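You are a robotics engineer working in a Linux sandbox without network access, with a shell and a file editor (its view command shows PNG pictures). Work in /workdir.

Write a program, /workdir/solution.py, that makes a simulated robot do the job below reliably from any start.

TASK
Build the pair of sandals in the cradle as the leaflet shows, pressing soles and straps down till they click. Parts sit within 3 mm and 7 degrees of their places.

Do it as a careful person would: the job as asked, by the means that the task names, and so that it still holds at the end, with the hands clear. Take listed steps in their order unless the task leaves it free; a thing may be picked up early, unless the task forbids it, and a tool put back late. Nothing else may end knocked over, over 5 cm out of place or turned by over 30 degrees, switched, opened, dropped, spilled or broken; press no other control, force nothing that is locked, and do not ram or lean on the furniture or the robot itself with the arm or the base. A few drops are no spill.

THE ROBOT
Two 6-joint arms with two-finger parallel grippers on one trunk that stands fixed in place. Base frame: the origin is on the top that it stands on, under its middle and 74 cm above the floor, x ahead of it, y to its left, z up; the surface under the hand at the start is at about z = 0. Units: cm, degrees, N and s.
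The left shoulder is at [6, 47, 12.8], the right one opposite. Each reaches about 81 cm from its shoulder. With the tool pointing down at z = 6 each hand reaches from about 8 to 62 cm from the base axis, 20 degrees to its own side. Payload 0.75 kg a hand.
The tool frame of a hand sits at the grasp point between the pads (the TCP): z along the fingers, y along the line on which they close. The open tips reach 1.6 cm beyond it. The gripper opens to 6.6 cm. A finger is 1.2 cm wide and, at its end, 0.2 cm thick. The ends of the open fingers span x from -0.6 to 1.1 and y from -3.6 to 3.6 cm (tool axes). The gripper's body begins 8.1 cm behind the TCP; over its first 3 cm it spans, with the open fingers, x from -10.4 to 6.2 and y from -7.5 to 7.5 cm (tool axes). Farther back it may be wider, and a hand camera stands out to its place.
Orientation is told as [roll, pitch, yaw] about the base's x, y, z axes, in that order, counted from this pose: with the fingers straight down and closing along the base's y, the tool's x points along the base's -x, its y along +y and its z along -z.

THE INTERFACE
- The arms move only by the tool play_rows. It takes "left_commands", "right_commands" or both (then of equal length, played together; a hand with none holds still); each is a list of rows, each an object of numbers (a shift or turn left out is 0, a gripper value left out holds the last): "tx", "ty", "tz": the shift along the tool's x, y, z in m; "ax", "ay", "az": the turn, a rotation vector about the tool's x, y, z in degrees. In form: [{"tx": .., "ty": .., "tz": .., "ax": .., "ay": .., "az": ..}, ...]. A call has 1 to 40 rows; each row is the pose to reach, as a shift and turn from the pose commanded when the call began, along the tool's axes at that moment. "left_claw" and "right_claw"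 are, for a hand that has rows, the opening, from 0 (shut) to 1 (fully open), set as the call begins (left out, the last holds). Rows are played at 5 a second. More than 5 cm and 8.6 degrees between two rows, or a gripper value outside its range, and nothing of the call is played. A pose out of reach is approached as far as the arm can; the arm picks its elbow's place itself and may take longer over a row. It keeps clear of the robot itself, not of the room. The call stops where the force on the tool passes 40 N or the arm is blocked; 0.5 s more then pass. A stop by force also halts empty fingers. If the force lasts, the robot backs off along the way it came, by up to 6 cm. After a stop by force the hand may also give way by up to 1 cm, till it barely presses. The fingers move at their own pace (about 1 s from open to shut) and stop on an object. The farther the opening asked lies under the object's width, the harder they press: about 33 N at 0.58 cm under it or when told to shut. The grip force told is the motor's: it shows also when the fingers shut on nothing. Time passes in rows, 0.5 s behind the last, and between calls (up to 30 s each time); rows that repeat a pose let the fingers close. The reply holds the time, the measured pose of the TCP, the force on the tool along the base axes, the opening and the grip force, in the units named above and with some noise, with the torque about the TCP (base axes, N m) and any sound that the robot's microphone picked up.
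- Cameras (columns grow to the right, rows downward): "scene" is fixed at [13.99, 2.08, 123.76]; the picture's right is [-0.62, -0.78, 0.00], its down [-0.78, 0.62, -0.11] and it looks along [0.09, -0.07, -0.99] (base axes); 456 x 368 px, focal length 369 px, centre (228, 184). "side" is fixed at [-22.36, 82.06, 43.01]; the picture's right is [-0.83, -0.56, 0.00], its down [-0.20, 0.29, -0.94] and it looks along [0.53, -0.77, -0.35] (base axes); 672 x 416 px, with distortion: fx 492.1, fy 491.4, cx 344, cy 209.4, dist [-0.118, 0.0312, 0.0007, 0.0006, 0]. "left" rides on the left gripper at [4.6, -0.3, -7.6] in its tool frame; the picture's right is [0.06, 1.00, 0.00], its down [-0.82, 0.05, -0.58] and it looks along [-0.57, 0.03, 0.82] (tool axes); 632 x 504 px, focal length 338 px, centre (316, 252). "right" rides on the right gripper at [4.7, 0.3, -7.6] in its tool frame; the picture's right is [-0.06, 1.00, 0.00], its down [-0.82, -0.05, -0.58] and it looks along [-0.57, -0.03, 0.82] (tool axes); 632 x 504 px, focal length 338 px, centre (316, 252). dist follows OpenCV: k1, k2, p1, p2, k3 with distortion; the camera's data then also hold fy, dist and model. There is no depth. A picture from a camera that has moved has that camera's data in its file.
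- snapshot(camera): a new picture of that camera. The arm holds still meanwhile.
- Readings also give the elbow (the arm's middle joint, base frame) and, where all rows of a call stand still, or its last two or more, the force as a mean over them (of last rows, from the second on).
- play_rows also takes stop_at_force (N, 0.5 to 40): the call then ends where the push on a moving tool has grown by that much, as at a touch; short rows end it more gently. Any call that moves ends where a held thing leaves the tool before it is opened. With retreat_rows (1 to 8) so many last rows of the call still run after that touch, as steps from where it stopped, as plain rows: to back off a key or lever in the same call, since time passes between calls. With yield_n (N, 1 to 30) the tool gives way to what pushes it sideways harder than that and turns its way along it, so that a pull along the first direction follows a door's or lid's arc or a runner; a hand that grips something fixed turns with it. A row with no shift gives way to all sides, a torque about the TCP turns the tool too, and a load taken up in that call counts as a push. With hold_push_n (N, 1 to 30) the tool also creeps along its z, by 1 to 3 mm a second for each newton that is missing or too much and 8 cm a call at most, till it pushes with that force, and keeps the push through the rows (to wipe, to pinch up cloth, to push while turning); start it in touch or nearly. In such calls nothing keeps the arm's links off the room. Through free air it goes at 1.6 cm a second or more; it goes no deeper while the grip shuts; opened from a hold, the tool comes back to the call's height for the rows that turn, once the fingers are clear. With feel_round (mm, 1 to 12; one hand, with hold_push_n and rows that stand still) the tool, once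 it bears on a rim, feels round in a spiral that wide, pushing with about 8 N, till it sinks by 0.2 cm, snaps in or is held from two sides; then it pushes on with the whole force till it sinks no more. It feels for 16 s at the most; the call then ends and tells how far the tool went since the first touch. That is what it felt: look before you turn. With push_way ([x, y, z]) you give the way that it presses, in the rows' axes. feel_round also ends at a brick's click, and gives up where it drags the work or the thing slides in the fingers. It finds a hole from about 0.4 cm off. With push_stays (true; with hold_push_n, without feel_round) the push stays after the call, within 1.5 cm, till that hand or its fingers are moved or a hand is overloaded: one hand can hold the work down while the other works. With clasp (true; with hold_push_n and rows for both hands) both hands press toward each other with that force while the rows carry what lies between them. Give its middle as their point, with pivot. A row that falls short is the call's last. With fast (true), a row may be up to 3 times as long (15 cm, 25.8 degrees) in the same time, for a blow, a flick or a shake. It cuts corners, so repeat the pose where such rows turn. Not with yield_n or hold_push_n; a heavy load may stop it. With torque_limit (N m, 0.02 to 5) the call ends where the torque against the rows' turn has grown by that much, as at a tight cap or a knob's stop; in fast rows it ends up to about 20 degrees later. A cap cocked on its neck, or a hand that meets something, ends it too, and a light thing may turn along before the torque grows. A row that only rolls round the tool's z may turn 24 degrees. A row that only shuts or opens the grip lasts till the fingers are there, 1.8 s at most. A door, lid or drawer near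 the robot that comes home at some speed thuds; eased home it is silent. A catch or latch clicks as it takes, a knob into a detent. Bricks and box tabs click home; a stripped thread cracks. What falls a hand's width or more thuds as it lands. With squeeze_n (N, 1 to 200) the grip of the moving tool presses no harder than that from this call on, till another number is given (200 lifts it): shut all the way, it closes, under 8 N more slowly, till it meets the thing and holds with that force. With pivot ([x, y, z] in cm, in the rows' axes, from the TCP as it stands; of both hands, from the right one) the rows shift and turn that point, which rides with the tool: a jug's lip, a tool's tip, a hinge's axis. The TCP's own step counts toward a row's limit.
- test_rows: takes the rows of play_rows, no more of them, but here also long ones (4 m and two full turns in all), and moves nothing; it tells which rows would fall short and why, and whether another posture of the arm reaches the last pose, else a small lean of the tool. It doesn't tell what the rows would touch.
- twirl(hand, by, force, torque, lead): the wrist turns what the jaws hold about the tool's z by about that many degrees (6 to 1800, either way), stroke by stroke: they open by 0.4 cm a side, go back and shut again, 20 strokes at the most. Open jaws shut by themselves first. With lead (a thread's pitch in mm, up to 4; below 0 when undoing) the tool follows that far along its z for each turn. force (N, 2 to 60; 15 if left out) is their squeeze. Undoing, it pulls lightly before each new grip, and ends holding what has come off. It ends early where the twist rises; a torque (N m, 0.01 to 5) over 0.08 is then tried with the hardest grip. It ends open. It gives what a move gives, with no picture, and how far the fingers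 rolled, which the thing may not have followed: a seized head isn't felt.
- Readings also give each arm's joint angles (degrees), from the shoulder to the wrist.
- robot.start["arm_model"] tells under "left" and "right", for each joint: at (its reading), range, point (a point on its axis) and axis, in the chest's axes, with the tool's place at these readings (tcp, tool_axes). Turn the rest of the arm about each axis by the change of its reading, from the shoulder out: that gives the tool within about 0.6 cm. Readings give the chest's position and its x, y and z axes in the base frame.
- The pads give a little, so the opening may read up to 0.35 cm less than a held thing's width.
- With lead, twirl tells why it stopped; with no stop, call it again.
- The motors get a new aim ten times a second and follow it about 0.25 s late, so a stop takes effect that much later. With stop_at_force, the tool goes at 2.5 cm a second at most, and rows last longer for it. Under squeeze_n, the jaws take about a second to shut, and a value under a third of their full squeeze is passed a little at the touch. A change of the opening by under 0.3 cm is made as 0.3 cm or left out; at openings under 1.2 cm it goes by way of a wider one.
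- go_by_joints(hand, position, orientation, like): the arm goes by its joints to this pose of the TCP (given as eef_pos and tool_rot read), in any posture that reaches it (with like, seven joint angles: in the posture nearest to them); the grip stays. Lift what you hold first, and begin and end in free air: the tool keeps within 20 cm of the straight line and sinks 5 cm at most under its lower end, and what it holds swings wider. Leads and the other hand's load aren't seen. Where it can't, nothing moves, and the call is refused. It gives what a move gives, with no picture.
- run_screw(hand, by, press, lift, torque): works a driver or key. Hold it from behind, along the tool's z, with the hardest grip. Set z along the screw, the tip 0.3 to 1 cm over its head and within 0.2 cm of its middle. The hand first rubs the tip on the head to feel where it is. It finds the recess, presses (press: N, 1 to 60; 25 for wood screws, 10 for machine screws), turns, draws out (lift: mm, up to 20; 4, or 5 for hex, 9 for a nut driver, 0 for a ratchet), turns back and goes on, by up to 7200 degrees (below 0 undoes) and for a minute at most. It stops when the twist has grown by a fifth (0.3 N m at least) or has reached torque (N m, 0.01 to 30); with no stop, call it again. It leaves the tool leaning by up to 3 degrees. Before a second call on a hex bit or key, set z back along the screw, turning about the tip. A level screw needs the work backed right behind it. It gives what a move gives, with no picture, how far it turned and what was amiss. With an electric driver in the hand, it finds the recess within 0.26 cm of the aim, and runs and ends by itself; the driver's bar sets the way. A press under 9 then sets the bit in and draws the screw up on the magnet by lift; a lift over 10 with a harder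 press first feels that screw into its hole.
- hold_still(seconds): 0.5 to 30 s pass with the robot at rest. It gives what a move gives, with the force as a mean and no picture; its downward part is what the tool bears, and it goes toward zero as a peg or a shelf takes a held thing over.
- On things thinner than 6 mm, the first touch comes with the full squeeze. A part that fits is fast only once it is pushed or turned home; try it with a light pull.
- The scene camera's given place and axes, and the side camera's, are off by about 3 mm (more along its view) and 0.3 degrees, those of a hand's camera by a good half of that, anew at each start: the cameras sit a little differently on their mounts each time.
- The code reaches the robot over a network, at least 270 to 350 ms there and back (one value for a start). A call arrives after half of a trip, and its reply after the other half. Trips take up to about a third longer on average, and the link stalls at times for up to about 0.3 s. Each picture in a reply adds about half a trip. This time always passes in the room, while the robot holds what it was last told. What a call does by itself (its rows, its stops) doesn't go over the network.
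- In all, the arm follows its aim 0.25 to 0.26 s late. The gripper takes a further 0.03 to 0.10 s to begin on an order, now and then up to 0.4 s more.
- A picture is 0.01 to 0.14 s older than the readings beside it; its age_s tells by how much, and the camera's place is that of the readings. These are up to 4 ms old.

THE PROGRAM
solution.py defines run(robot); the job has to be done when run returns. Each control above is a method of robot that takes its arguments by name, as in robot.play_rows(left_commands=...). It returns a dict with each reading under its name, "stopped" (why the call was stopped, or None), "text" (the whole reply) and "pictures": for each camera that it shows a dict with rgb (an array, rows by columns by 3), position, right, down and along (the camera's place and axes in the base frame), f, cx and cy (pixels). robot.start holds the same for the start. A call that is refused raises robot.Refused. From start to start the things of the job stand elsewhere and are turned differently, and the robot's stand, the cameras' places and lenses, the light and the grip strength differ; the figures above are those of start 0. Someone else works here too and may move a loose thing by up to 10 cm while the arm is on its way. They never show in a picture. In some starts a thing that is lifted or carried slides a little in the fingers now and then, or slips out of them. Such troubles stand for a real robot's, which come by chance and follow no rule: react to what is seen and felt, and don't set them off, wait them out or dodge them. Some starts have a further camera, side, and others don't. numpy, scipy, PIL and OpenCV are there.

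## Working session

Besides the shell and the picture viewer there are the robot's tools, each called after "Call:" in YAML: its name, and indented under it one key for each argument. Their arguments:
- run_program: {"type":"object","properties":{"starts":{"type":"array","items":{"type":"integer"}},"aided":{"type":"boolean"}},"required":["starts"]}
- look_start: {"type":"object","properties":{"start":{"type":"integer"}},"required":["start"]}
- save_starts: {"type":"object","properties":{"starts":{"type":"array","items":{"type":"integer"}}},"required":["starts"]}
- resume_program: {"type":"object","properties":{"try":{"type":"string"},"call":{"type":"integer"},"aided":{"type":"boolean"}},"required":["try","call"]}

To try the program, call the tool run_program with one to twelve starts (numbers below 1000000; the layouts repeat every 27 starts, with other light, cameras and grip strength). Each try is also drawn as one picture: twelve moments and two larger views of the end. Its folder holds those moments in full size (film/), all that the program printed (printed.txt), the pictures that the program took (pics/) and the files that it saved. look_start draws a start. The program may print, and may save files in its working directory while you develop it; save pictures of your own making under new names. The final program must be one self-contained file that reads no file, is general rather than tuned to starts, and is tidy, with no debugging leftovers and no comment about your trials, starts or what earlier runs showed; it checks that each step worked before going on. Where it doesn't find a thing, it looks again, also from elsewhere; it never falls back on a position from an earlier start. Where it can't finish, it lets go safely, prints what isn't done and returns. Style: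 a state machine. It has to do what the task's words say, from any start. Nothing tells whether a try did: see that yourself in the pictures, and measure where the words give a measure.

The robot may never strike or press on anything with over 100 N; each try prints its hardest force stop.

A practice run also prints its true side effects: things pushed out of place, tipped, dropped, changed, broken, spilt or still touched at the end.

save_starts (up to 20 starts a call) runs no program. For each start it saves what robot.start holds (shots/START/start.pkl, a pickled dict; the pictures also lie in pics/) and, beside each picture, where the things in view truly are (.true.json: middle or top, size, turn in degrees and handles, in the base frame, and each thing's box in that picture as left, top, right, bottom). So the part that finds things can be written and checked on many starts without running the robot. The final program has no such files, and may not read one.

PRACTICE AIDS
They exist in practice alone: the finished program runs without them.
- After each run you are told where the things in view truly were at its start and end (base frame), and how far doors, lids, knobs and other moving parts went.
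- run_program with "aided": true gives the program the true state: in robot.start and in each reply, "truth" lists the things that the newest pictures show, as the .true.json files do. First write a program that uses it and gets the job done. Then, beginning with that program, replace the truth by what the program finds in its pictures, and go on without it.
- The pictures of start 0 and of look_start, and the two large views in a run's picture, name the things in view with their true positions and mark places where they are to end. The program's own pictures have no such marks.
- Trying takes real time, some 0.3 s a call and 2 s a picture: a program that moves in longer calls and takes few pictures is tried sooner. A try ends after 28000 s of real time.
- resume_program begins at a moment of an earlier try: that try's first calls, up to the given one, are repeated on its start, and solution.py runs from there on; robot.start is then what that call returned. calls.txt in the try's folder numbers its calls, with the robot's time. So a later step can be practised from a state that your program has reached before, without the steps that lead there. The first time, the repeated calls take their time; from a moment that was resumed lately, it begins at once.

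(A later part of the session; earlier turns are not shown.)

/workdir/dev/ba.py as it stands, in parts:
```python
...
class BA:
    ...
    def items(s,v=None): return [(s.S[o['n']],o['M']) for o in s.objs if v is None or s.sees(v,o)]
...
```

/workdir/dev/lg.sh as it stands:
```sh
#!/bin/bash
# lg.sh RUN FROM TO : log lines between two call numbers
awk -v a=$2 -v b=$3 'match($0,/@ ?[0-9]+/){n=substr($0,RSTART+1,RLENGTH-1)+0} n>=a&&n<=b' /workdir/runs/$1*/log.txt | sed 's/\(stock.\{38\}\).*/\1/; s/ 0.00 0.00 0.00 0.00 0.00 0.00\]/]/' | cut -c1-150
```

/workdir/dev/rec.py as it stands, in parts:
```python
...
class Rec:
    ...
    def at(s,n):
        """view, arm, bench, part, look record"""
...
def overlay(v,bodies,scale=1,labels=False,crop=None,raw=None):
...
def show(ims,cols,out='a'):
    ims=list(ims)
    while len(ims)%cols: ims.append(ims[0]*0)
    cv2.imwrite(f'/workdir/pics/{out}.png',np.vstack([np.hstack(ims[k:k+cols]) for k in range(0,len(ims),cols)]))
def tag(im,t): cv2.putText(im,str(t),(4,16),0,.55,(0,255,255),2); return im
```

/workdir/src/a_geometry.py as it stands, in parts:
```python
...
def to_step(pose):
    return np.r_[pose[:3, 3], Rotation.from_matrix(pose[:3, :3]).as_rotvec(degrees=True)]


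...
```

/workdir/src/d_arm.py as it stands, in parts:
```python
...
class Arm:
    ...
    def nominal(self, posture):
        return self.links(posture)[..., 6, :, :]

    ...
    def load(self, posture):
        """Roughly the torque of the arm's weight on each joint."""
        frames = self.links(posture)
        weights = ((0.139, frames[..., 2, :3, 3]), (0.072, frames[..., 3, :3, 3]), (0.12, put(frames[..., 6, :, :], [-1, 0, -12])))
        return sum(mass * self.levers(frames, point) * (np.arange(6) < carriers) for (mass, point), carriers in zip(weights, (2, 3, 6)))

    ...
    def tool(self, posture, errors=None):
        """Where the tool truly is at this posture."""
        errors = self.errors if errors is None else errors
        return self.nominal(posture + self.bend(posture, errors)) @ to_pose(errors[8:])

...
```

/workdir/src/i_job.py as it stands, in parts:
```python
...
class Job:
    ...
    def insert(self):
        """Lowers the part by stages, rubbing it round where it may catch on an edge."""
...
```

```bash
cd /workdir; cat > /tmp/a.py <<'E'
import sys; sys.path.insert(0,'/workdir/dev')
from rec import *
R=Rec('022_start4')
last=None
for n,L in R.looks.items():
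    T=L['truth'] or []
    if not T: continue
    cr=L['fixtures'][0]
    for t in T:
        if t['name'].endswith('outsole') and t['centre'][1]<cr[1,3] and abs(t['centre'][0]-cr[0,3])<2 and abs(t['centre'][1]-cr[1,3])<8:
            s=(t['centre'],t['yaw'],t['tilt'])
            if s!=last: print(n,L['state'],s)
            last=s
print(cr[:3,3], T[0].keys())
E
python3 /tmp/a.py | head -80
```

```text
122 aim ([32.3, -8.8, 5.8], 0.0, 1)
135 aim ([32.3, -8.4, 3.0], 0.0, 1)
141 inspect ([32.3, -8.5, 2.2], 0.0, 2)
151 weigh_up ([32.2, -8.9, 5.0], 1.0, 0)
153 aim ([32.5, -8.8, 5.4], 0.0, 4)
163 aim ([32.6, -8.5, 2.6], 0.0, 4)
173 aim ([32.4, -8.5, 2.6], 0.0, 1)
183 aim ([32.4, -8.5, 2.9], 0.0, 1)
189 inspect ([32.3, -8.5, 2.2], 0.0, 2)
205 weigh_up ([32.3, -8.6, 5.0], 1.0, 0)
207 aim ([32.3, -8.6, 5.8], 1.0, 1)
217 aim ([32.3, -8.5, 2.7], 0.0, 0)
223 inspect ([32.2, -8.5, 2.0], 0.0, 0)
448 inspect ([32.1, -8.6, 2.0], 0.0, 0)
522 inspect ([32.2, -8.6, 2.0], 0.0, 0)
749 inspect ([32.3, -8.5, 2.0], 0.0, 0)
1039 push ([32.2, -8.6, 2.0], -1.0, 0)
1098 approach ([32.3, -8.5, 2.0], 0.0, 0)
1418 aim ([32.3, -8.6, 2.0], 0.0, 0)
1447 aim ([32.2, -8.5, 2.0], 0.0, 0)
1565 approach ([32.2, -8.6, 2.0], -1.0, 0)
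1680 approach ([32.1, -8.6, 2.2], -1.0, 1)
[32.62 -2.5   0.  ] dict_keys(['name', 'centre', 'size', 'yaw', 'tilt', 'foot_top_z'])
```

```bash
cd /workdir; dev/lg.sh 022_start4 1560 1760; python3 - <<'E'
import sys; sys.path.insert(0,'/workdir/dev')
from rec import *
R=Rec('022_start4')
for n,L in R.looks.items():
    if n<1560: continue
    print(n,L['state'],L['hand'],[(t['name'],t['centre'],t['yaw'],t['tilt']) for t in L['truth'] if abs(t['centre'][1]+8.5)<2 and abs(t['centre'][0]-32)<9 and ('sole' in t['name'] or 'heel strap' in t['name'])])
E
```

```text
DONE ankle strap -1 @ 1563
  approach @1563 1928s
MOVE ankle strap 1 at [13 -9 1] c0.4 right w4.6+1.8 b54 q [61 16 122 46 50 66] > [81 40 76 -65 68 110] 
    confirm 1565 True moved [0.51 -0.15 0.06] 2.8 [181 158] truth d=[0.41 0.45 0.04] yaw -133.0 tilt 90
  take @1565 1931s
    close_in 3 [0.02 -0.09 -0.15] rot [-0.0 0.0 0.2]
    confirm 1569 True moved [0.06 -0.03 0.02] 4.4 [357 324] truth d=[0.47 0.43 0.06] yaw -133.0 tilt 90
    sink 1570 1.49 went [0.17 -0.01 -1.38] F [0.7, 1.3, 3.2] 
  weigh_up @1572 1937s
    held 1573 [0.12 0.00 0.07 0.45 -4.43 -0.38] [156 153] sq -0.000 op 4.6 truth d=[0.33 0.47 -0.07] yaw -131.0 tilt 90
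  aim @1575 1943s
    held 1576 [-0.02 0.00 0.02 0.03 0.52 -0.20] [157 148] sq -0.000 op 4.6 truth d=[0.14 0.66 -0.26] yaw 180.0 tilt 2
    register 1576 [-0.06 0.13 -0.15 -0.21 -0.19 -0.07 -0.07 0.09 0.01 -0.00 -0.04 -0.37] [895 696]
    close_in 12 [0.02 0.03 -0.02] rot [-0.1 -0.2 0.1]
    held 1589 [0.01 0.00 -0.01 -0.00 0.49 -0.03] [155 138] sq -0.000 op 4.6 truth d=[0.14 0.60 -0.30] yaw -180.0 tilt 1
    register 1589 [-0.10 0.09 -0.11 -0.20 -0.14 0.02 -0.06 0.14 0.01 0.00 -0.00 -0.25] [900 746]
    close_in 12 [-0.03 0.03 -0.11] rot [-0.0 -0.0 0.0]
    held 1602 [-0.00 -0.00 0.00 -0.03 0.01 -0.11] [155 139] sq -0.000 op 4.6 truth d=[0.17 0.60 -0.25] yaw -180.0 tilt 1
    register 1602 [-0.09 0.10 -0.12 -0.21 -0.15 0.05 -0.07 0.14 -0.05 0.01 0.00 -0.34] [898 741]
  insert @1602 1971s
    sink 1603 0.66 went [0.02 -0.10 -0.47] F [-1.3, -0.2, 2.2] proud 1.44
    sink 1604 0.70 went [0.02 -0.02 -0.79] F [-1.6, -2.0, 3.9] proud 0.65
    sink 1605 0.50 went [-0.04 0.04 -0.45] F [-0.4, 0.2, 2.6] proud 0.20
  push @1605 1976s
    bear 1607 6 went [0.02 -0.03 -0.06] [0.0 -0.1 -0.0] F [-1.1, -2.2, 7.4]
    bear 1608 6 went [0.02 0.01 0.00] [-0.1 -0.1 0.1] F [-1.9, -3.0, 14.1]
    bear 1609 6 went [0.01 -0.01 0.00] [-0.1 -0.1 0.0] F [-2.3, -1.7, 19.3]
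    heard 1610 snap
    bear 1610 6 went [-0.07 -0.04 -0.10] [-0.1 0.2 -0.1] F [-4.3, -0.6, 25.3]
DONE ankle strap 1 @ 1614
  approach @1614 1991s
MOVE heel strap -1 at [67 -38 1] c2.6 right w4.3+1.8 b-75 q [2 44 62 20 57 126] > [57 19 108 -34 72 -46] ASIDE [34 -24 1]
    confirm 1617 True moved [0.03 -0.00 -0.10] 0.7 [255 210] truth d=[0.67 0.86 0.20] yaw -132.0 tilt 45
  take @1617 1995s
    close_in 15 [-0.08 0.23 -0.14] rot [0.6 0.2 0.1]
    confirm 1633 True moved [-0.01 -0.00 0.07] 0.2 [509 425] truth d=[0.66 0.86 0.26] yaw -132.0 tilt 45
    sink 1634 1.48 went [0.14 -0.14 -1.42] F [0.5, 0.3, 2.9] 
  weigh_up @1636 2010s
    held 1637 [0.37 -0.00 -0.14 0.60 -0.45 -0.89] [222 183] sq 0.000 op 4.29 truth d=[0.79 1.18 0.34] yaw -132.0 tilt 44
    to heel strap -1 at [67 -37 5] c0.6 right w4.3+1.8 b-75 q [2 42 61 22 60 127] > [59 14 116 -41 62 -57] ASIDE [34 -24 1]
  set_down @1640 2022s
    held 1641 [0.00 -0.00 -0.01 -0.29 -0.07 -0.05] [222 189] sq 0.000 op 4.29 truth d=[0.72 0.67 0.13] yaw 141.0 tilt 45
    close_in 3 [0.02 -0.01 0.06] rot [0.3 -0.1 -0.1]
    sink 1645 1.06 went [-0.04 -0.05 -0.90] F [-3.9, 1.2, 9.5] 
  approach @1648 2031s
MOVE heel strap -1 at [34 -24 1] c0.4 right w4.3+1.8 b-8 q [24 21 107 28 76 -129] > [57 26 83 2 78 57] 
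    confirm 1650 True moved [-0.29 0.13 0.08] 0.6 [108  94] truth d=[0.61 0.43 0.03] yaw 139.0 tilt 45
  take @1650 2034s
    close_in 3 [-0.04 0.06 -0.03] rot [0.1 0.3 -0.0]
    confirm 1654 True moved [0.01 -0.00 0.02] 0.3 [221 183] truth d=[0.62 0.43 0.05] yaw 139.0 tilt 45
    sink 1655 1.75 went [0.11 -0.12 -1.81] F [2.1, 0.5, 2.1] 
  weigh_up @1657 2040s
    held 1658 [0.11 -0.01 -0.09 0.08 -1.25 -0.54] [144 121] sq 0.000 op 4.29 truth d=[0.69 0.66 -0.03] yaw 141.0 tilt 45
  aim @1660 2047s
    held 1661 [0.01 -0.00 -0.05 0.03 -1.21 -0.10] [140 105] sq -0.000 op 4.29 truth d=[0.26 0.56 -0.04] yaw 0.0 tilt 1
    register 1661 [-0.05 0.16 -0.05 -0.50 -0.27 -0.08 -0.02 -0.01 -0.11 0.03 0.12 -0.31] [1383 1102]
    close_in 3 [-0.04 0.01 -0.16] rot [-0.3 0.3 -0.1]
    held 1665 [-0.00 -0.00 0.02 -0.03 0.68 0.07] [142 100] sq -0.000 op 4.29 truth d=[0.33 0.52 -0.04] yaw 0.0 tilt 2
    register 1665 [-0.06 0.11 -0.06 -0.35 -0.39 -0.03 0.01 -0.01 -0.22 -0.01 0.06 -0.06] [1129  812]
  insert @1665 2053s
    sink 1666 0.59 went [-0.02 -0.04 -0.44] F [0.3, 1.5, 3.2] proud 1.40
    sink 1667 0.70 went [0.06 -0.04 -0.68] F [-0.1, 1.9, 2.7] proud 0.72
    sink 1668 0.50 went [-0.01 -0.01 -0.47] F [0.7, 1.9, 4.1] proud 0.25
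  push @1668 2057s
    bear 1670 6 went [-0.01 -0.01 -0.00] [0.2 -0.1 -0.1] F [2.8, 4.5, 12.9]
    bear 1671 6 went [-0.01 0.01 0.01] [0.1 0.1 -0.1] F [0.4, 1.2, 14.7]
    bear 1672 6 went [-0.00 -0.02 -0.01] [0.0 -0.0 -0.0] F [-0.2, -0.2, 19.9]
    heard 1673 snap
    bear 1673 6 went [0.02 -0.02 -0.07] [-0.0 0.1 -0.1] F [-1.2, -1.9, 24.3]
DONE heel strap -1 @ 1677
  approach @1677 2071s
MOVE heel strap 1 at [10 22 1] c0.5 left w4.3+1.8 b-8 q [-77 19 111 -6 87 -7] > [-61 33 70 -7 81 121] 
    confirm 1680 True moved [0.03 -0.08 -0.02] 0.5 [254 222] truth d=[0.18 0.09 -0.02] yaw 112.0 tilt 45
  take @1680 2074s
    close_in 6 [0.07 -0.04 0.03] rot [-0.1 -0.2 -0.3]
    confirm 1687 True moved [-0.01 -0.02 -0.01] 0.3 [507 423] truth d=[0.17 0.07 -0.03] yaw 112.0 tilt 45
    sink 1688 1.64 went [0.12 0.03 -1.56] F [0.5, -1.4, 2.3] 
  weigh_up @1690 2083s
    held 1691 [0.08 0.01 -0.04 0.93 0.10 0.35] [220 180] sq 0.000 op 4.29 truth d=[0.19 0.21 -0.03] yaw 112.0 tilt 46
  aim @1693 2088s
    held 1694 [-0.01 -0.00 -0.01 -0.00 0.12 -0.15] [221 192] sq 0.000 op 4.29 truth d=[0.42 0.49 -0.01] yaw 0.0 tilt 0
    register 1694 [-0.02 -0.05 0.07 -0.10 -0.16 -0.02 0.07 0.08 -0.14 0.00 -0.16 -0.59] [685 494]
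    close_in 3 [-0.03 0.01 0.06] rot [-0.2 0.0 -0.2]
    held 1698 [-0.00 -0.00 0.00 -0.08 0.02 0.03] [220 188] sq 0.000 op 4.29 truth d=[0.52 0.39 -0.08] yaw 0.0 tilt 0
    register 1698 [0.02 -0.06 0.06 0.10 0.00 -0.15 0.08 0.07 -0.56 -0.01 -0.14 -0.19] [586 425]
    close_in 15 [0.10 -0.22 0.17] rot [-0.5 -0.2 -0.1]
    held 1714 [0.00 0.00 -0.00 0.06 0.01 -0.08] [220 191] sq 0.000 op 4.29 truth d=[0.48 0.39 0.00] yaw -1.0 tilt 0
    register 1714 [-0.02 -0.07 0.07 0.09 -0.03 -0.02 0.08 0.09 -0.20 0.01 -0.11 0.12] [597 434]
    close_in 15 [0.02 -0.10 0.09] rot [0.1 -0.3 -0.4]
    held 1730 [0.00 0.00 0.00 -0.10 -0.08 0.07] [220 193] sq 0.000 op 4.29 truth d=[0.56 0.38 -0.07] yaw 0.0 tilt 0
    register 1730 [0.02 -0.07 0.07 0.10 0.09 -0.11 0.08 0.06 -0.61 -0.00 -0.12 0.07] [588 424]
    close_in 6 [0.02 0.05 -0.10] rot [0.0 0.0 0.1]
    held 1737 [-0.00 -0.00 -0.00 -0.03 0.04 -0.01] [220 190] sq 0.000 op 4.29 truth d=[0.51 0.32 -0.06] yaw 0.0 tilt 0
    register 1737 [-0.01 -0.05 0.07 0.07 0.05 -0.10 0.08 0.06 -0.62 0.01 -0.11 0.20] [554 408]
    close_in 3 [0.01 -0.00 0.05] rot [-0.1 -0.1 0.1]
  insert @1740 2141s
    sink 1741 0.81 went [0.01 0.03 -0.81] F [-0.2, -1.2, 2.6] proud 1.25
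    sink 1742 0.70 went [0.04 -0.04 -0.79] F [-0.6, -1.5, 2.6] proud 0.47
    sink 1743 0.50 went [0.03 -0.02 -0.30] F [0.5, -2.3, 2.6] proud 0.17
  push @1743 2146s
    bear 1745 6 went [0.00 -0.01 -0.02] [-0.1 -0.0 0.1] F [-0.5, -0.7, 10.4]
    bear 1746 6 went [-0.01 -0.01 -0.01] [-0.0 -0.0 0.0] F [2.1, -4.8, 17.3]
    bear 1747 6 went [-0.00 0.01 -0.01] [-0.1 -0.0 0.0] F [2.8, -5.1, 21.6]
    heard 1748 snap
    bear 1748 6 went [-0.04 -0.03 -0.08] [-0.1 0.0 0.0] F [4.3, -7.4, 27.1]
DONE heel strap 1 @ 1752
  finish @1752 2160s
1565 approach right [('right outsole', [32.2, -8.6, 2.0], -1.0, 0), ('right cork midsole', [32.2, -8.6, 3.0], 0.0, 0)]
1569 take right [('right outsole', [32.2, -8.6, 2.0], -1.0, 0), ('right cork midsole', [32.2, -8.6, 3.0], 0.0, 0)]
1573 weigh_up right [('right outsole', [32.2, -8.6, 2.0], -1.0, 0), ('right cork midsole', [32.2, -8.6, 3.0], 0.0, 0)]
1576 aim right [('right outsole', [32.2, -8.6, 2.0], -1.0, 0), ('right cork midsole', [32.2, -8.6, 3.0], 0.0, 0)]
1589 aim right [('right outsole', [32.2, -8.6, 2.0], -1.0, 0), ('right cork midsole', [32.2, -8.6, 3.0], 0.0, 0)]
1602 aim right [('right outsole', [32.2, -8.6, 2.0], -1.0, 0), ('right cork midsole', [32.2, -8.6, 3.0], 0.0, 0)]
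1617 approach right [('right outsole', [32.2, -8.6, 2.0], -1.0, 0), ('right cork midsole', [32.2, -8.6, 3.0], 0.0, 0)]
1633 take right [('right outsole', [32.2, -8.6, 2.0], -1.0, 0), ('right cork midsole', [32.2, -8.6, 3.0], 0.0, 0)]
1637 weigh_up right [('right outsole', [32.2, -8.6, 2.0], -1.0, 0), ('right cork midsole', [32.2, -8.6, 3.0], 0.0, 0)]
1641 set_down right [('right outsole', [32.2, -8.6, 2.0], -1.0, 0), ('right cork midsole', [32.2, -8.6, 3.0], 0.0, 0)]
1650 approach right [('right outsole', [32.2, -8.6, 2.0], -1.0, 0), ('right cork midsole', [32.2, -8.6, 3.0], 0.0, 0)]
1654 take right [('right outsole', [32.2, -8.6, 2.0], -1.0, 0), ('right cork midsole', [32.2, -8.6, 3.0], 0.0, 0)]
1658 weigh_up right [('right outsole', [32.2, -8.6, 2.0], -1.0, 0), ('right cork midsole', [32.2, -8.6, 3.0], 0.0, 0)]
1661 aim right [('right outsole', [32.2, -8.6, 2.0], -1.0, 0), ('right cork midsole', [32.2, -8.6, 3.0], 0.0, 0), ('heel strap', [26.7, -8.7, 9.9], 0.0, 1)]
1665 aim right [('right outsole', [32.2, -8.6, 2.0], -1.0, 0), ('right cork midsole', [32.2, -8.6, 3.0], 0.0, 0), ('heel strap', [26.4, -8.6, 6.9], 0.0, 2)]
1680 approach left [('right outsole', [32.1, -8.6, 2.2], -1.0, 1), ('right cork midsole', [32.2, -8.6, 3.2], 0.0, 1), ('heel strap', [26.3, -8.7, 5.4], 0.0, 1)]
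1687 take left [('right outsole', [32.1, -8.6, 2.2], -1.0, 1), ('right cork midsole', [32.2, -8.6, 3.2], 0.0, 1), ('heel strap', [26.3, -8.7, 5.4], 0.0, 1)]
1691 weigh_up left [('right outsole', [32.1, -8.6, 2.2], -1.0, 1), ('right cork midsole', [32.2, -8.6, 3.2], 0.0, 1), ('heel strap', [26.3, -8.7, 5.4], 0.0, 1)]
1694 aim left [('right outsole', [32.1, -8.6, 2.2], -1.0, 1), ('right cork midsole', [32.2, -8.6, 3.2], 0.0, 1), ('heel strap', [26.3, -8.7, 5.4], 0.0, 1)]
1698 aim left [('right outsole', [32.1, -8.6, 2.2], -1.0, 1), ('right cork midsole', [32.2, -8.6, 3.2], 0.0, 1), ('heel strap', [26.3, -8.7, 5.4], 0.0, 1)]
1714 aim left [('right outsole', [32.1, -8.6, 2.2], -1.0, 1), ('right cork midsole', [32.2, -8.6, 3.2], 0.0, 1), ('heel strap', [26.3, -8.7, 5.4], 0.0, 1)]
1730 aim left [('right outsole', [32.1, -8.6, 2.2], -1.0, 1), ('right cork midsole', [32.2, -8.6, 3.2], 0.0, 1), ('heel strap', [26.3, -8.7, 5.4], 0.0, 1)]
1737 aim left [('right outsole', [32.1, -8.6, 2.2], -1.0, 1), ('right cork midsole', [32.2, -8.6, 3.2], 0.0, 1), ('heel strap', [26.3, -8.7, 5.4], 0.0, 1)]
```

```bash
cd /workdir; python3 - <<'E'
import sys; sys.path.insert(0,'/workdir/dev')
from rec import *
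R=Rec('022_start4')
for rng,h in (((1666,1680),'right'),((1741,1754),'left'),((1603,1616),'right')):
  for n in range(*rng):
    e=R.rec.get(n)
    if not e or e['c']=='snapshot': continue
    r=e['r']; print(n,e['c'],len(e['k'].get(h+'_commands',[])),e['k'].get(h+'_claw'),r[h+'_eef_pos'],r[h+'_tool_rot'],r[h+'_contact_force'],r[h+'_opening'],r.get('heard'))
  print()
E
```

```text
1666 play_rows 4 None [29.54, -9.26, 8.42] [-5.6, 7.5, -2.4] [0.3, 1.5, 3.2] 4.29 None
1667 play_rows 5 None [29.58, -9.29, 7.74] [-5.7, 7.6, -1.9] [-0.1, 1.9, 2.7] 4.29 None
1668 play_rows 4 None [29.56, -9.32, 7.27] [-5.6, 7.6, -1.9] [0.7, 1.9, 4.1] 4.29 None
1669 play_rows 7 0.0 [29.56, -9.32, 7.25] [-5.5, 7.6, -1.9] [2.3, 5.9, 8.3] 4.26 None
1670 play_rows 3 None [29.55, -9.33, 7.24] [-5.3, 7.5, -1.9] [2.8, 4.5, 12.9] 4.26 None
1671 play_rows 3 None [29.54, -9.33, 7.24] [-5.2, 7.6, -2.0] [0.4, 1.2, 14.7] 4.26 None
1672 play_rows 3 None [29.53, -9.34, 7.23] [-5.2, 7.6, -2.0] [-0.2, -0.2, 19.9] 4.26 None
1673 play_rows 3 None [29.56, -9.37, 7.15] [-5.2, 7.7, -2.1] [-1.2, -1.9, 24.3] 4.26 snap
1674 play_rows 3 None [29.49, -9.37, 7.42] [-5.2, 7.8, -2.0] [0.5, 0.7, -6.4] 4.26 None
1675 play_rows 2 None [29.46, -9.4, 7.52] [-5.3, 7.8, -2.0] [-0.8, 0.4, -6.9] 4.26 None
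1676 play_rows 7 0.8348484848484848 [29.54, -9.29, 8.03] [-4.7, 7.4, -1.9] [0.7, 2.0, -2.8] 5.55 None
1677 play_rows 4 None [29.87, -9.21, 11.96] [-3.7, 6.6, -2.4] [-1.0, 0.2, -3.8] 5.55 None
1678 play_rows 17 1.0 [22.72, -47.03, 29.0] [0.9, -0.6, 0.1] [3.4, 1.2, 3.2] 6.57 None
1679 play_rows 0 None [22.69, -47.04, 28.96] [0.9, -0.5, 0.1] [3.0, 0.7, 1.9] 6.57 None

1741 play_rows 5 None [27.93, 2.8, 9.29] [0.9, -8.2, 179.5] [-0.2, -1.2, 2.6] 4.29 None
1742 play_rows 5 None [27.96, 2.78, 8.51] [0.9, -8.2, 179.5] [-0.6, -1.5, 2.6] 4.29 None
1743 play_rows 4 None [27.98, 2.75, 8.2] [1.0, -8.1, 179.5] [0.5, -2.3, 2.6] 4.29 None
1744 play_rows 7 0.0 [28.03, 2.78, 8.07] [1.0, -8.1, 179.5] [0.0, -1.7, 2.8] 4.26 None
1745 play_rows 3 None [28.02, 2.78, 8.05] [1.1, -8.0, 179.6] [-0.5, -0.7, 10.4] 4.26 None
1746 play_rows 3 None [28.01, 2.78, 8.04] [1.1, -8.0, 179.6] [2.1, -4.8, 17.3] 4.26 None
1747 play_rows 3 None [28.01, 2.79, 8.03] [1.2, -8.0, 179.6] [2.8, -5.1, 21.6] 4.26 None
1748 play_rows 3 None [27.97, 2.76, 7.95] [1.3, -8.0, 179.6] [4.3, -7.4, 27.1] 4.26 snap
1749 play_rows 2 None [27.97, 2.77, 7.96] [1.3, -8.0, 179.6] [3.4, -5.2, 1.4] 4.26 None
1750 play_rows 2 None [27.97, 2.77, 7.97] [1.4, -8.0, 179.6] [2.8, -5.6, 1.0] 4.26 None
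1751 play_rows 7 0.8348484848484848 [27.94, 2.69, 7.96] [1.6, -8.0, 179.6] [1.5, -2.7, 0.3] 5.55 None
1752 play_rows 6 None [27.94, 2.77, 11.86] [1.2, -8.0, 179.6] [0.0, 0.1, -4.3] 5.55 None
1753 play_rows 18 1.0 [33.98, 32.7, 26.77] [-2.7, -1.9, -75.7] [6.2, -2.2, 2.8] 6.57 None

1603 play_rows 5 None [31.04, 3.46, 9.6] [2.3, -55.3, -1.8] [-1.3, -0.2, 2.2] 4.6 None
1604 play_rows 5 None [31.06, 3.48, 8.81] [2.1, -55.3, -1.6] [-1.6, -2.0, 3.9] 4.6 None
1605 play_rows 4 None [31.01, 3.52, 8.36] [2.1, -55.3, -1.6] [-0.4, 0.2, 2.6] 4.6 None
1606 play_rows 7 0.0 [31.05, 3.58, 8.25] [2.1, -55.2, -1.4] [-0.1, 0.5, 2.5] 4.56 None
1607 play_rows 3 None [31.07, 3.54, 8.19] [2.2, -55.3, -1.5] [-1.1, -2.2, 7.4] 4.56 None
1608 play_rows 3 None [31.08, 3.55, 8.19] [2.1, -55.4, -1.3] [-1.9, -3.0, 14.1] 4.56 None
1609 play_rows 3 None [31.08, 3.54, 8.19] [2.0, -55.5, -1.2] [-2.3, -1.7, 19.3] 4.56 None
1610 play_rows 3 None [31.04, 3.52, 8.09] [1.8, -55.3, -1.1] [-4.3, -0.6, 25.3] 4.56 snap
1611 play_rows 3 None [30.98, 3.57, 8.07] [1.8, -55.3, -0.9] [0.1, 1.5, -5.1] 4.56 None
1612 play_rows 2 None [31.02, 3.57, 8.19] [1.8, -55.3, -1.1] [-2.0, -3.1, -5.7] 4.56 None
1613 play_rows 7 0.8763636363636363 [31.08, 3.7, 8.45] [2.3, -55.6, -1.4] [0.4, 2.2, -3.7] 5.78 None
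1614 play_rows 7 None [31.12, 3.77, 14.72] [4.1, -56.0, -3.2] [1.3, -1.4, -4.0] 5.78 None
1615 play_rows 18 0.9257575757575757 [49.43, -27.16, 13.83] [12.8, -0.1, -88.8] [8.5, 4.1, 0.6] 6.04 None
```

```bash
cd /workdir; cat > /tmp/a.py <<'E'
import sys; sys.path.insert(0,'/workdir/dev')
from rec import *
import pickle,glob
def seq(run,hand):
    d=pickle.load(open(glob.glob(f'/workdir/runs/{run}*')[0]+'/rec.pkl','rb'))['rec']
    class Lk: pass
    lk=Lk(); a=Arm(lk,hand); out=[]
    for e,f in zip(d,d[1:]):
        if e['c']!='play_rows' or hand+'_commands' not in e['k'] or f['before'][hand] is None or e['before'][hand] is None: continue
        lk.readings=e['r']; rows=e['k'][hand+'_commands']
        out.append(dict(n=e['n'],q=a.posture,c=f['before'][hand],c0=e['before'][hand],rows=len(rows),F=e['r'][hand+'_contact_force'],stopped=e['r']['stopped'],load=a.load(a.posture)))
    return out
if __name__=='__main__':
    s=seq('022_start4','left')
    for a,b in zip(s,s[1:]):
        if 1695<=b['n']<=1722: print(b['n'],b['rows'],'dc',b['c']-b['c0'],'dq',b['q']-a['q'],'lead',b['c']-b['q']-SAG*b['load'])
    print(PLAY+PLAY_PER_LOAD*np.abs(b['load']),b['load'])
E
python3 /tmp/a.py
```

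```text
1695 3 dc [-0.52 -0.04  2.14 -0.26 -1.51  0.23] dq [-0.64  0.21  0.9  -0.23 -1.38  0.06] lead [ 0.38  0.84  0.18 -0.1  -0.17  0.46]
1696 2 dc [ 0.43  0.43  0.39  0.01 -0.86  0.46] dq [ 0.49  0.51  0.02  0.02 -0.42  0.53] lead [ 0.33  0.76  0.54 -0.11 -0.61  0.4 ]
1697 4 dc [ 0.25  0.22  1.01  0.29 -1.27  0.23] dq [ 0.29  0.03  1.21  0.16 -1.39  0.52] lead [ 0.29  0.94  0.34  0.01 -0.49  0.11]
1699 4 dc [-0.63 -0.25 -2.04 -0.28  2.77 -0.2 ] dq [-0.81 -0.3  -2.24 -0.16  3.03 -0.47] lead [ 0.48  0.99  0.54 -0.11 -0.74  0.39]
1700 2 dc [ 0.53  0.58  0.76  0.   -1.44  0.39] dq [ 0.6   0.36  1.19  0.07 -1.94  0.31] lead [ 0.4   1.22  0.12 -0.18 -0.23  0.48]
1701 4 dc [ 0.22  0.52  0.21  0.23 -0.32  0.39] dq [ 0.18  0.84  0.41 -0.01 -0.27  0.32] lead [ 0.44  0.9  -0.09  0.06 -0.28  0.55]
1702 4 dc [-0.75 -1.11 -0.98 -0.23  1.76 -0.78] dq [-0.76 -1.18 -1.39 -0.28  1.47 -0.49] lead [0.45 0.96 0.34 0.11 0.   0.26]
1703 2 dc [ 0.5   0.56  0.55  0.22 -0.69  0.26] dq [ 0.61  0.43  0.92  0.52 -0.81  0.22] lead [ 0.35  1.1  -0.03 -0.19  0.12  0.29]
1704 4 dc [ 0.2   0.43  0.28  0.   -0.71  0.33] dq [ 0.16  0.62  0.01 -0.02 -0.28  0.27] lead [ 0.39  0.91  0.24 -0.16 -0.31  0.35]
1705 4 dc [-0.7  -0.99 -0.83 -0.22  1.4  -0.59] dq [-0.43 -1.13 -0.92 -0.3   1.5  -0.39] lead [ 0.11  1.05  0.33 -0.09 -0.41  0.15]
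1706 2 dc [ 0.16  0.64  0.55  0.02 -1.11  0.15] dq [ 0.04  0.8   0.2   0.05 -1.02  0.04] lead [ 0.24  0.89  0.68 -0.12 -0.5   0.26]
1707 4 dc [ 0.43  0.14  0.99  0.27 -0.91  0.41] dq [ 0.39  0.11  1.43  0.16 -1.26  0.54] lead [ 0.28  0.93  0.23 -0.   -0.15  0.14]
1708 4 dc [-0.59 -0.78 -1.54 -0.3   2.02 -0.56] dq [-0.47 -0.73 -1.66 -0.39  2.05 -0.48] lead [ 0.16  0.87  0.35  0.1  -0.18  0.06]
1709 2 dc [ 0.21  0.46  0.57  0.21 -0.88  0.06] dq [ 0.07  0.04  1.52  0.22 -1.38  0.24] lead [ 0.3   1.29 -0.6   0.09  0.32 -0.12]
1710 4 dc [ 0.44  0.72  0.    0.29 -0.33  0.12] dq [ 0.32  0.8   0.11  0.49 -0.29 -0.01] lead [ 0.42  1.21 -0.71 -0.11  0.29  0.01]
1711 4 dc [-0.65 -1.18 -0.57 -0.5   1.2  -0.18] dq [-0.69 -1.03 -1.1  -0.58  1.71 -0.61] lead [ 0.46  1.05 -0.17 -0.03 -0.22  0.44]
1712 2 dc [ 0.51  0.65  0.05  0.08 -0.92  0.44] dq [ 0.63  0.8   0.12 -0.01 -0.9   0.68] lead [ 0.34  0.91 -0.24  0.07 -0.24  0.2 ]
1713 4 dc [ 0.18  0.15  0.57  0.4  -0.85  0.06] dq [ 0.17  0.12  0.28  0.35 -1.02  0.2 ] lead [ 0.35  0.94  0.05  0.12 -0.06  0.06]
1715 4 dc [-0.72 -0.94 -0.39 -0.53  1.55 -0.92] dq [-0.69 -0.98 -0.59 -0.47  1.89 -1.18] lead [ 0.32  0.97  0.25  0.06 -0.41  0.32]
1716 2 dc [ 0.37  0.56  0.47  0.17 -1.1   0.32] dq [ 0.5   0.61  0.29  0.1  -0.9   0.51] lead [ 0.19  0.93  0.43  0.13 -0.61  0.14]
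1717 4 dc [ 0.17  0.25  0.82  0.37 -1.03  0.12] dq [ 0.08  0.16  1.09  0.52 -1.59  0.15] lead [ 0.28  1.02  0.15 -0.03 -0.04  0.11]
1718 4 dc [-0.54 -0.81 -1.29 -0.54  2.13 -0.44] dq [-0.6  -0.81 -1.22 -0.69  1.98 -0.8 ] lead [0.34 1.01 0.09 0.12 0.11 0.47]
1719 2 dc [ 0.39  0.6   0.3   0.23 -0.59  0.47] dq [ 0.23  0.52  0.43  0.58 -0.39  0.25] lead [ 0.49  1.09 -0.05 -0.24 -0.1   0.68]
1720 4 dc [ 0.45  0.38  0.51  0.   -1.03  0.51] dq [ 0.5   0.69  0.41  0.   -1.06  0.67] lead [ 0.44  0.8   0.05 -0.24 -0.06  0.52]
1721 4 dc [-0.84 -0.98 -0.81 -0.23  1.62 -0.98] dq [-0.65 -0.98 -1.06 -0.44  1.75 -0.79] lead [ 0.25  0.79  0.31 -0.02 -0.19  0.33]
1722 2 dc [ 0.3   0.38  0.52  0.09 -0.89  0.33] dq [ 0.27  0.36  0.37  0.01 -0.65  0.33] lead [ 0.28  0.8   0.46  0.06 -0.43  0.33]
[0.25 0.44 0.44 0.19 0.13 0.3 ] [ 0.   -6.43 -5.78 -0.14 -0.06  0.01]
```

```bash
cd /workdir; cat > /tmp/b.py <<'E'
from a import *
for run in('022_start4','022_start1'):
  for h in('left','right'):
    s=seq(run,h); print(run,h)
    P=[b for b in s if np.abs(b['q']-PARK).max()<4]
    for b in P[::2]: print('  ',b['n'],b['c']-b['q']-SAG*b['load'])
E
cd /tmp; python3 b.py
```

```text
022_start4 left
   2 [ 0.68 -0.52  1.26 -0.17 -0.61  0.72]
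   53 [ 0.73  0.03 -0.01 -0.21  0.19  0.44]
   679 [ 0.15 -0.48  0.97 -0.19 -0.38 -0.6 ]
022_start4 right
   4 [-0.36 -0.53  0.82  0.18 -0.09 -0.31]
   224 [ 0.34 -0.3   0.71  0.29 -0.22  0.51]
   1096 [ 1.55  0.49  0.64 -1.    0.02  1.  ]
022_start1 left
   2 [-0.07 -0.55  0.81  0.01 -0.22 -0.08]
   49 [ 0.15 -0.35 -0.25 -0.19 -0.23 -0.1 ]
   428 [-0.25 -0.18  0.3   0.03  0.2  -0.57]
   757 [ 0.62 -0.61  0.76 -0.3  -0.11  0.72]
   1095 [ 0.34 -0.63  0.8   0.09  0.02  0.23]
022_start1 right
   4 [-0.55 -0.61  0.86 -0.03  0.05 -0.63]
   119 [-0.42 -0.3   0.65  0.11  0.13 -0.39]
   561 [-0.63 -0.48  0.48  0.18  0.17 -0.54]
   762 [-0.97 -0.36  0.36  0.17  0.2  -0.31]
```

```bash
cd /workdir; cat > /tmp/b.py <<'E'
from a import *
A=Arm(None,'left')
for run in('022_start4','022_start1'):
  for h in('left','right'):
    s=seq(run,h); A=Arm(None,h); E=[];J=[];D=[]
    for a,b in zip(s,s[1:]):
        dc=b['c']-b['c0']; dq=b['q']-a['q']; pdc=a['c']-a['c0']
        if b['n']==a['n']+1 and a['rows']==2 and b['rows']==4 and np.abs(dc).max()<2.5 and (dc*pdc>=0).all():
            p=A.nominal(b['q']); e=A.nominal(a['q']+dc)
            E.append(np.r_[p[:3,3]-e[:3,3],to_step(p@inv(e))[3:]]); J.append(dq-dc); D.append(p[:3,3]-A.nominal(a['q'])[:3,3])
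    E=np.array(E);J=np.array(J); print(run,h,len(E),'cart mean',E.mean(0),'sd',E.std(0),'joint sd',J.std(0)); print(np.corrcoef(J.T))
E
cd /tmp; python3 b.py
```

```text
022_start4 left 162 cart mean [-0.02  0.02 -0.03  0.04 -0.01 -0.  ] sd [0.09 0.09 0.15 0.25 0.17 0.16] joint sd [0.11 0.15 0.28 0.17 0.29 0.21]
[[ 1.   -0.09  0.12 -0.28 -0.15  0.29]
 [-0.09  1.   -0.46 -0.02  0.46  0.12]
 [ 0.12 -0.46  1.    0.07 -0.7  -0.14]
 [-0.28 -0.02  0.07  1.   -0.12 -0.45]
 [-0.15  0.46 -0.7  -0.12  1.    0.16]
 [ 0.29  0.12 -0.14 -0.45  0.16  1.  ]]
022_start4 right 182 cart mean [ 0.   -0.01 -0.01 -0.04 -0.   -0.01] sd [0.08 0.08 0.11 0.21 0.18 0.16] joint sd [0.11 0.17 0.22 0.19 0.25 0.2 ]
[[ 1.   -0.06  0.05 -0.28  0.12  0.44]
 [-0.06  1.   -0.59  0.07  0.41 -0.06]
 [ 0.05 -0.59  1.   -0.17 -0.65  0.25]
 [-0.28  0.07 -0.17  1.    0.17 -0.6 ]
 [ 0.12  0.41 -0.65  0.17  1.   -0.15]
 [ 0.44 -0.06  0.25 -0.6  -0.15  1.  ]]
022_start1 left 96 cart mean [ 0.    0.02 -0.04  0.04 -0.02 -0.01] sd [0.07 0.07 0.1  0.24 0.18 0.18] joint sd [0.11 0.15 0.2  0.17 0.24 0.21]
[[ 1.    0.11 -0.15 -0.6   0.09  0.41]
 [ 0.11  1.   -0.6  -0.02  0.67  0.12]
 [-0.15 -0.6   1.    0.19 -0.68 -0.11]
 [-0.6  -0.02  0.19  1.   -0.05 -0.5 ]
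 [ 0.09  0.67 -0.68 -0.05  1.   -0.03]
 [ 0.41  0.12 -0.11 -0.5  -0.03  1.  ]]
022_start1 right 61 cart mean [-0.01 -0.02 -0.03 -0.03  0.04 -0.04] sd [0.05 0.05 0.07 0.17 0.17 0.16] joint sd [0.1  0.11 0.16 0.2  0.21 0.24]
[[ 1.    0.02 -0.06 -0.37  0.08  0.26]
 [ 0.02  1.   -0.66  0.05  0.63 -0.15]
 [-0.06 -0.66  1.   -0.08 -0.85  0.18]
 [-0.37  0.05 -0.08  1.    0.08 -0.7 ]
 [ 0.08  0.63 -0.85  0.08  1.   -0.18]
 [ 0.26 -0.15  0.18 -0.7  -0.18  1.  ]]
```

```bash
cd /workdir; cat > /tmp/b.py <<'E'
from a import *
R=[];H=[]
for run in('022_start4','022_start1','021_start'):
  for h in('left','right'):
    s=seq(run,h); A=Arm(None,h)
    for a,b in zip(s,s[1:]):
        dc=b['c']-b['c0']; dq=b['q']-a['q']; pdc=a['c']-a['c0']
        p=A.nominal(b['q']); e=A.nominal(a['q']+dc); r=np.r_[p[:3,3]-e[:3,3],to_step(p@inv(e))[3:]]; d=norm(e[:3,3]-A.nominal(a['q'])[:3,3])
        if b['n']<=a['n']+2 and a['rows'] in(2,4) and b['rows'] in(4,5) and np.abs(dc).max()<3.5 and (dc*pdc>=-1e-3).all() and d>0: R.append(np.r_[d,a['rows'],r])
        if d==0 and b['rows']==7: H.append(np.r_[b['n'],r])
R=np.array(R);H=np.array(H)
for k in(2,4):
 for lo,hi in((0,.15),(.15,.3),(.3,.45),(.45,.6),(.6,.9),(.9,3)):
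    m=(R[:,0]>=lo)&(R[:,0]<hi)&(R[:,1]==k)
    if m.sum()>3: print(k,lo,hi,m.sum(),R[m,2:].std(0))
print(np.percentile(np.abs(H[:,1:]),[10,25,50,75],axis=0),len(H))
E
cd /tmp; python3 b.py
```

```text
2 0.3 0.45 59 [0.09 0.09 0.12 0.22 0.18 0.18]
2 0.45 0.6 218 [0.07 0.07 0.11 0.22 0.17 0.16]
2 0.6 0.9 219 [0.08 0.08 0.12 0.23 0.18 0.16]
2 0.9 3 5 [0.03 0.17 0.26 0.27 0.21 0.16]
4 0.6 0.9 29 [0.04 0.06 0.12 0.14 0.07 0.15]
[[0.   0.   0.01 0.02 0.01 0.01]
 [0.01 0.01 0.02 0.05 0.04 0.02]
 [0.03 0.03 0.05 0.1  0.09 0.07]
 [0.06 0.07 0.1  0.17 0.18 0.13]] 138
```

```bash
cd /workdir; dev/lg.sh 022_start4 759 1060 | grep -v "close_in\|register" | cut -c1-135 | head -90
```

```text
DONE footbed -1 @ 759
  approach @759 959s
MOVE toe strap -1 at [46 -52 1] c4.3 right w5.5+1.1 b42 q [18 23 115 -63 64 134] > [67 25 101 -59 51 -76] 
    confirm 761 True moved [0.20 -0.18 -0.27] 6.9 [141  86] truth d=[1.03 0.51 0.08] yaw -48.0 tilt 90
  take @761 962s
    confirm 765 True moved [-0.08 0.20 0.16] 6.0 [246 159] truth d=[0.94 0.72 0.24] yaw -48.0 tilt 90
    confirm 769 True moved [0.02 -0.06 -0.05] 3.8 [272 150] truth d=[0.97 0.66 0.19] yaw -48.0 tilt 90
    sink 770 1.65 went [-0.10 0.01 -1.68] F [0.0, 0.2, 4.4] 
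  weigh_up @772 972s
    held 773 [0.12 0.01 -0.32 0.12 1.28 0.32] [76 57] sq -0.000 op 5.4 truth d=[0.85 1.01 0.16] yaw -44.0 tilt 90
  aim @776 982s
    held 777 [-0.26 -0.05 1.20 -0.28 5.53 0.04] [83 72] sq -0.000 op 5.4 truth d=[1.13 0.82 -1.01] yaw -180.0 tilt 0
  weigh_up @778 985s
    held 779 [-0.05 -0.03 0.13 0.50 0.59 0.01] [83 61] sq -0.000 op 5.4 truth d=[1.17 0.95 -1.12] yaw 180.0 tilt 1
  aim @780 988s
    held 781 [-0.01 -0.01 0.02 -0.07 0.50 -0.14] [83 67] sq -0.000 op 5.4 truth d=[1.09 0.95 -1.15] yaw 180.0 tilt 6
    held 788 [-0.01 0.00 0.02 -0.16 0.10 -0.01] [83 67] sq -0.000 op 5.4 truth d=[1.12 0.84 -1.09] yaw 180.0 tilt 7
    held 801 [0.00 0.00 -0.02 -0.19 0.15 -0.03] [83 68] sq 0.000 op 5.4 truth d=[1.13 0.89 -1.13] yaw 180.0 tilt 7
    held 808 [0.00 -0.01 -0.01 0.04 -0.03 -0.01] [83 68] sq 0.000 op 5.4 truth d=[1.17 0.82 -1.20] yaw -180.0 tilt 7
    held 812 [0.01 -0.00 -0.02 -0.04 -0.08 -0.09] [83 69] sq 0.000 op 5.4 truth d=[1.10 0.94 -1.09] yaw -180.0 tilt 7
  insert @815 1029s
    sink 816 0.87 went [0.01 -0.09 -0.77] F [0.6, 2.1, 2.8] proud 1.35
    sink 817 0.70 went [0.07 -0.01 -0.74] F [-0.9, 0.5, 4.1] proud 0.61
    sink 818 0.50 went [0.09 0.08 -0.04] F [-2.9, -2.0, 10.0] proud 0.58
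  weigh_up @819 1037s
    held 820 [-0.01 0.01 0.04 -0.81 -0.09 -0.19] [82 69] sq -0.000 op 5.4 truth d=[1.08 0.85 -1.25] yaw 180.0 tilt 7
  aim @821 1039s
    held 822 [-0.00 -0.02 0.01 0.22 0.16 0.00] [83 68] sq -0.000 op 5.4 truth d=[1.11 0.92 -1.16] yaw -179.0 tilt 7
    held 838 [0.00 -0.02 -0.02 0.28 -0.12 -0.00] [83 67] sq 0.000 op 5.4 truth d=[1.11 0.90 -1.15] yaw -180.0 tilt 7
    held 854 [0.01 -0.01 -0.02 -0.20 -0.26 -0.15] [83 68] sq 0.000 op 5.4 truth d=[1.13 0.92 -1.11] yaw -180.0 tilt 7
    held 861 [0.00 0.01 -0.01 -0.53 0.13 -0.08] [83 68] sq 0.000 op 5.4 truth d=[1.06 0.87 -1.15] yaw 180.0 tilt 7
    held 877 [0.00 -0.02 -0.01 -0.13 -0.02 -0.21] [82 69] sq 0.000 op 5.4 truth d=[1.14 0.90 -1.10] yaw -180.0 tilt 7
  insert @877 1105s
    sink 878 0.91 went [0.06 -0.06 -0.76] F [0.2, 0.8, 1.6] proud 1.41
    sink 879 0.70 went [-0.09 0.09 -0.71] F [-0.4, 2.2, 2.5] proud 0.69
    sink 880 0.50 went [0.11 0.01 -0.06] F [-1.2, 2.1, 5.6] proud 0.63
  weigh_up @881 1111s
    held 882 [-0.02 -0.00 0.20 0.04 -0.38 0.08] [83 68] sq 0.000 op 5.4 truth d=[1.20 0.94 -1.30] yaw -180.0 tilt 8
  aim @883 1114s
    held 884 [-0.00 0.01 0.01 -0.10 -0.05 0.10] [83 68] sq 0.000 op 5.4 truth d=[1.21 0.87 -1.28] yaw -179.0 tilt 8
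    held 897 [-0.00 0.02 0.01 -0.89 -0.39 -0.17] [83 66] sq 0.000 op 5.4 truth d=[1.19 0.81 -1.33] yaw -180.0 tilt 8
    held 913 [-0.02 -0.01 0.05 0.95 0.37 0.32] [83 68] sq -0.000 op 5.4 truth d=[1.22 0.87 -1.34] yaw -179.0 tilt 8
    held 923 [0.00 -0.02 -0.02 0.11 0.06 -0.15] [83 67] sq 0.000 op 5.4 truth d=[1.18 0.93 -1.35] yaw -179.0 tilt 8
    held 939 [0.00 -0.01 -0.01 0.25 0.38 0.07] [83 67] sq 0.000 op 5.4 truth d=[1.17 0.88 -1.31] yaw -180.0 tilt 8
  insert @954 1195s
    sink 955 0.80 went [0.03 -0.13 -0.96] F [-0.1, 0.1, 2.6] proud 1.08
    sink 956 0.70 went [0.01 -0.01 -0.61] F [0.0, 0.7, 2.8] proud 0.47
    sink 957 0.50 went [0.07 -0.01 -0.02] F [-0.7, 0.9, 6.2] proud 0.45
  push @957 1200s
    bear 959 8 went [0.01 -0.02 0.02] [-0.1 -0.3 0.2] F [-0.9, 0.3, 15.1]
    bear 960 8 went [0.01 -0.00 0.01] [-0.0 -0.2 0.0] F [-0.9, 2.1, 23.3]
    bear 961 12 went [0.03 -0.01 0.01] [0.0 -0.0 -0.0] F [-3.0, -4.3, 33.3]
    STOPPED 962 stopped in row 3 (right hand): the force on the tool passed its limit at 47 N (the readings are from after the stop); t
    bear 962 26 went [-0.04 0.07 -0.07] [0.1 0.1 0.1] F [-1.2, -1.6, -0.3]
    held 964 [0.01 0.02 -0.06 -0.48 -0.23 -0.05] [81 70] sq 0.000 op 5.36 truth d=[1.15 0.84 -1.28] yaw -180.0 tilt 7
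    in_place False [0.17 0.04 0.75] [0.15 -0.02 0.82 -0.82 -0.73 -0.40] [81 70]
  weigh_up @965 1216s
    held 966 [0.01 0.00 -0.02 0.20 -0.13 0.13] [83 67] sq 0.000 op 5.36 truth d=[1.18 0.95 -1.26] yaw -180.0 tilt 7
  aim @967 1218s
    held 968 [-0.01 -0.00 0.01 0.58 0.20 0.11] [83 71] sq 0.000 op 5.36 truth d=[1.21 0.96 -1.23] yaw -180.0 tilt 7
    held 984 [-0.01 0.02 0.00 -0.02 -0.12 0.10] [83 69] sq 0.000 op 5.36 truth d=[1.21 0.85 -1.23] yaw -180.0 tilt 8
    held 994 [-0.00 0.01 0.00 0.19 -0.06 0.12] [83 69] sq 0.000 op 5.36 truth d=[1.16 0.90 -1.27] yaw -180.0 tilt 8
    held 1010 [0.01 -0.00 -0.03 -0.27 -0.22 -0.15] [83 69] sq 0.000 op 5.36 truth d=[1.13 0.88 -1.29] yaw 180.0 tilt 8
    held 1017 [-0.01 -0.03 0.01 -0.18 0.22 -0.18] [83 68] sq 0.000 op 5.36 truth d=[1.15 0.93 -1.20] yaw -180.0 tilt 8
  insert @1029 1292s
    sink 1030 0.76 went [0.07 0.06 -0.88] F [0.3, 0.1, 3.2] proud 1.13
    sink 1031 0.70 went [0.02 -0.07 -0.64] F [-0.7, 1.4, 4.7] proud 0.48
    sink 1032 0.50 went [0.04 0.04 -0.01] F [-1.9, 0.3, 9.5] proud 0.47
  push @1032 1297s
    bear 1034 8 went [0.04 -0.02 0.01] [0.2 -0.1 -0.1] F [-3.6, 0.1, 19.2]
    bear 1035 8 went [0.11 0.01 -0.04] [-0.1 -0.1 0.5] F [-0.4, 1.5, 21.3]
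    bear 1036 12 went [0.05 -0.00 0.02] [-0.1 0.0 0.2] F [1.5, 0.0, 29.7]
    STOPPED 1037 stopped in row 3 (right hand): the force on the tool passed its limit at 41 N (the readings are from after the stop); 
    bear 1037 26 went [0.02 0.09 -0.08] [0.1 0.0 0.2] F [-0.4, -1.1, 0.0]
    held 1039 [0.09 -0.00 -0.03 0.88 -6.38 0.24] [82 61] sq 0.000 op 5.36 truth d=[1.02 0.92 -1.24] yaw -179.0 tilt 14
    in_place False [0.60 0.22 0.86] [0.20 0.21 0.87 0.67 5.46 1.05] [82 61]
  weigh_up @1040 1312s
    held 1041 [0.16 -0.01 -0.31 0.31 -6.59 -0.16] [87 58] sq 0.000 op 5.36 truth d=[0.68 1.01 -0.89] yaw -178.0 tilt 14
    to toe strap -1 at [38 -7 10] c2.0 right w5.5+1.1 b47 q [65 19 94 -44 56 -95] > [74 17 122 -48 69 143] ASIDE [28 -24 1]
  set_down @1043 1320s
    held 1044 [0.15 0.04 -0.25 -0.38 0.31 0.07] [105  65] sq 0.000 op 5.36 truth d=[0.87 0.27 -0.36] yaw -160.0 tilt 91
    sink 1048 1.02 went [0.03 -0.01 -0.99] F [0.4, 2.5, 2.1] 
  approach @1051 1329s
MOVE toe strap -1 at [28 -24 1] c2.0 right w5.5+1.1 b48 q [73 19 122 -48 68 -36] > [68 25 102 -67 52 111] 
    confirm 1054 True moved [0.50 -0.02 0.05] 2.6 [156 128] truth d=[0.60 0.48 0.02] yaw 14.0 tilt 90
  take @1054 1333s
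    confirm 1061 True moved [-0.01 0.01 0.07] 0.5 [299 251] truth d=[0.58 0.49 0.09] yaw 14.0 tilt 90
    confirm 1068 True moved [-0.03 -0.00 0.01] 0.9 [298 251] truth d=[0.55 0.49 0.10] yaw 14.0 tilt 90
    sink 1069 1.52 went [-0.04 -0.11 -1.37] F [0.3, 0.6, 2.6] 
```

```bash
cd /workdir; cat > /tmp/c.py <<'E'
import sys; sys.path.insert(0,'/workdir/dev')
from rec import *
R=Rec('022_start4'); ims=[]
for n,m in((769,None),(773,777),(777,777),(781,788)):
    v,a,B,part,L=R.at(n)
    pose=part.pose if m is None else a.tool(v.posture)@R.looks[m]['hold']
    ims.append(tag(overlay(v,[(part.shape,pose)],1.6,crop=(put(a.tool(v.posture),PAD+[0,0,1]),250)),n))
show(ims,2)
E
python3 /tmp/c.py
```

```text
(no output)
```

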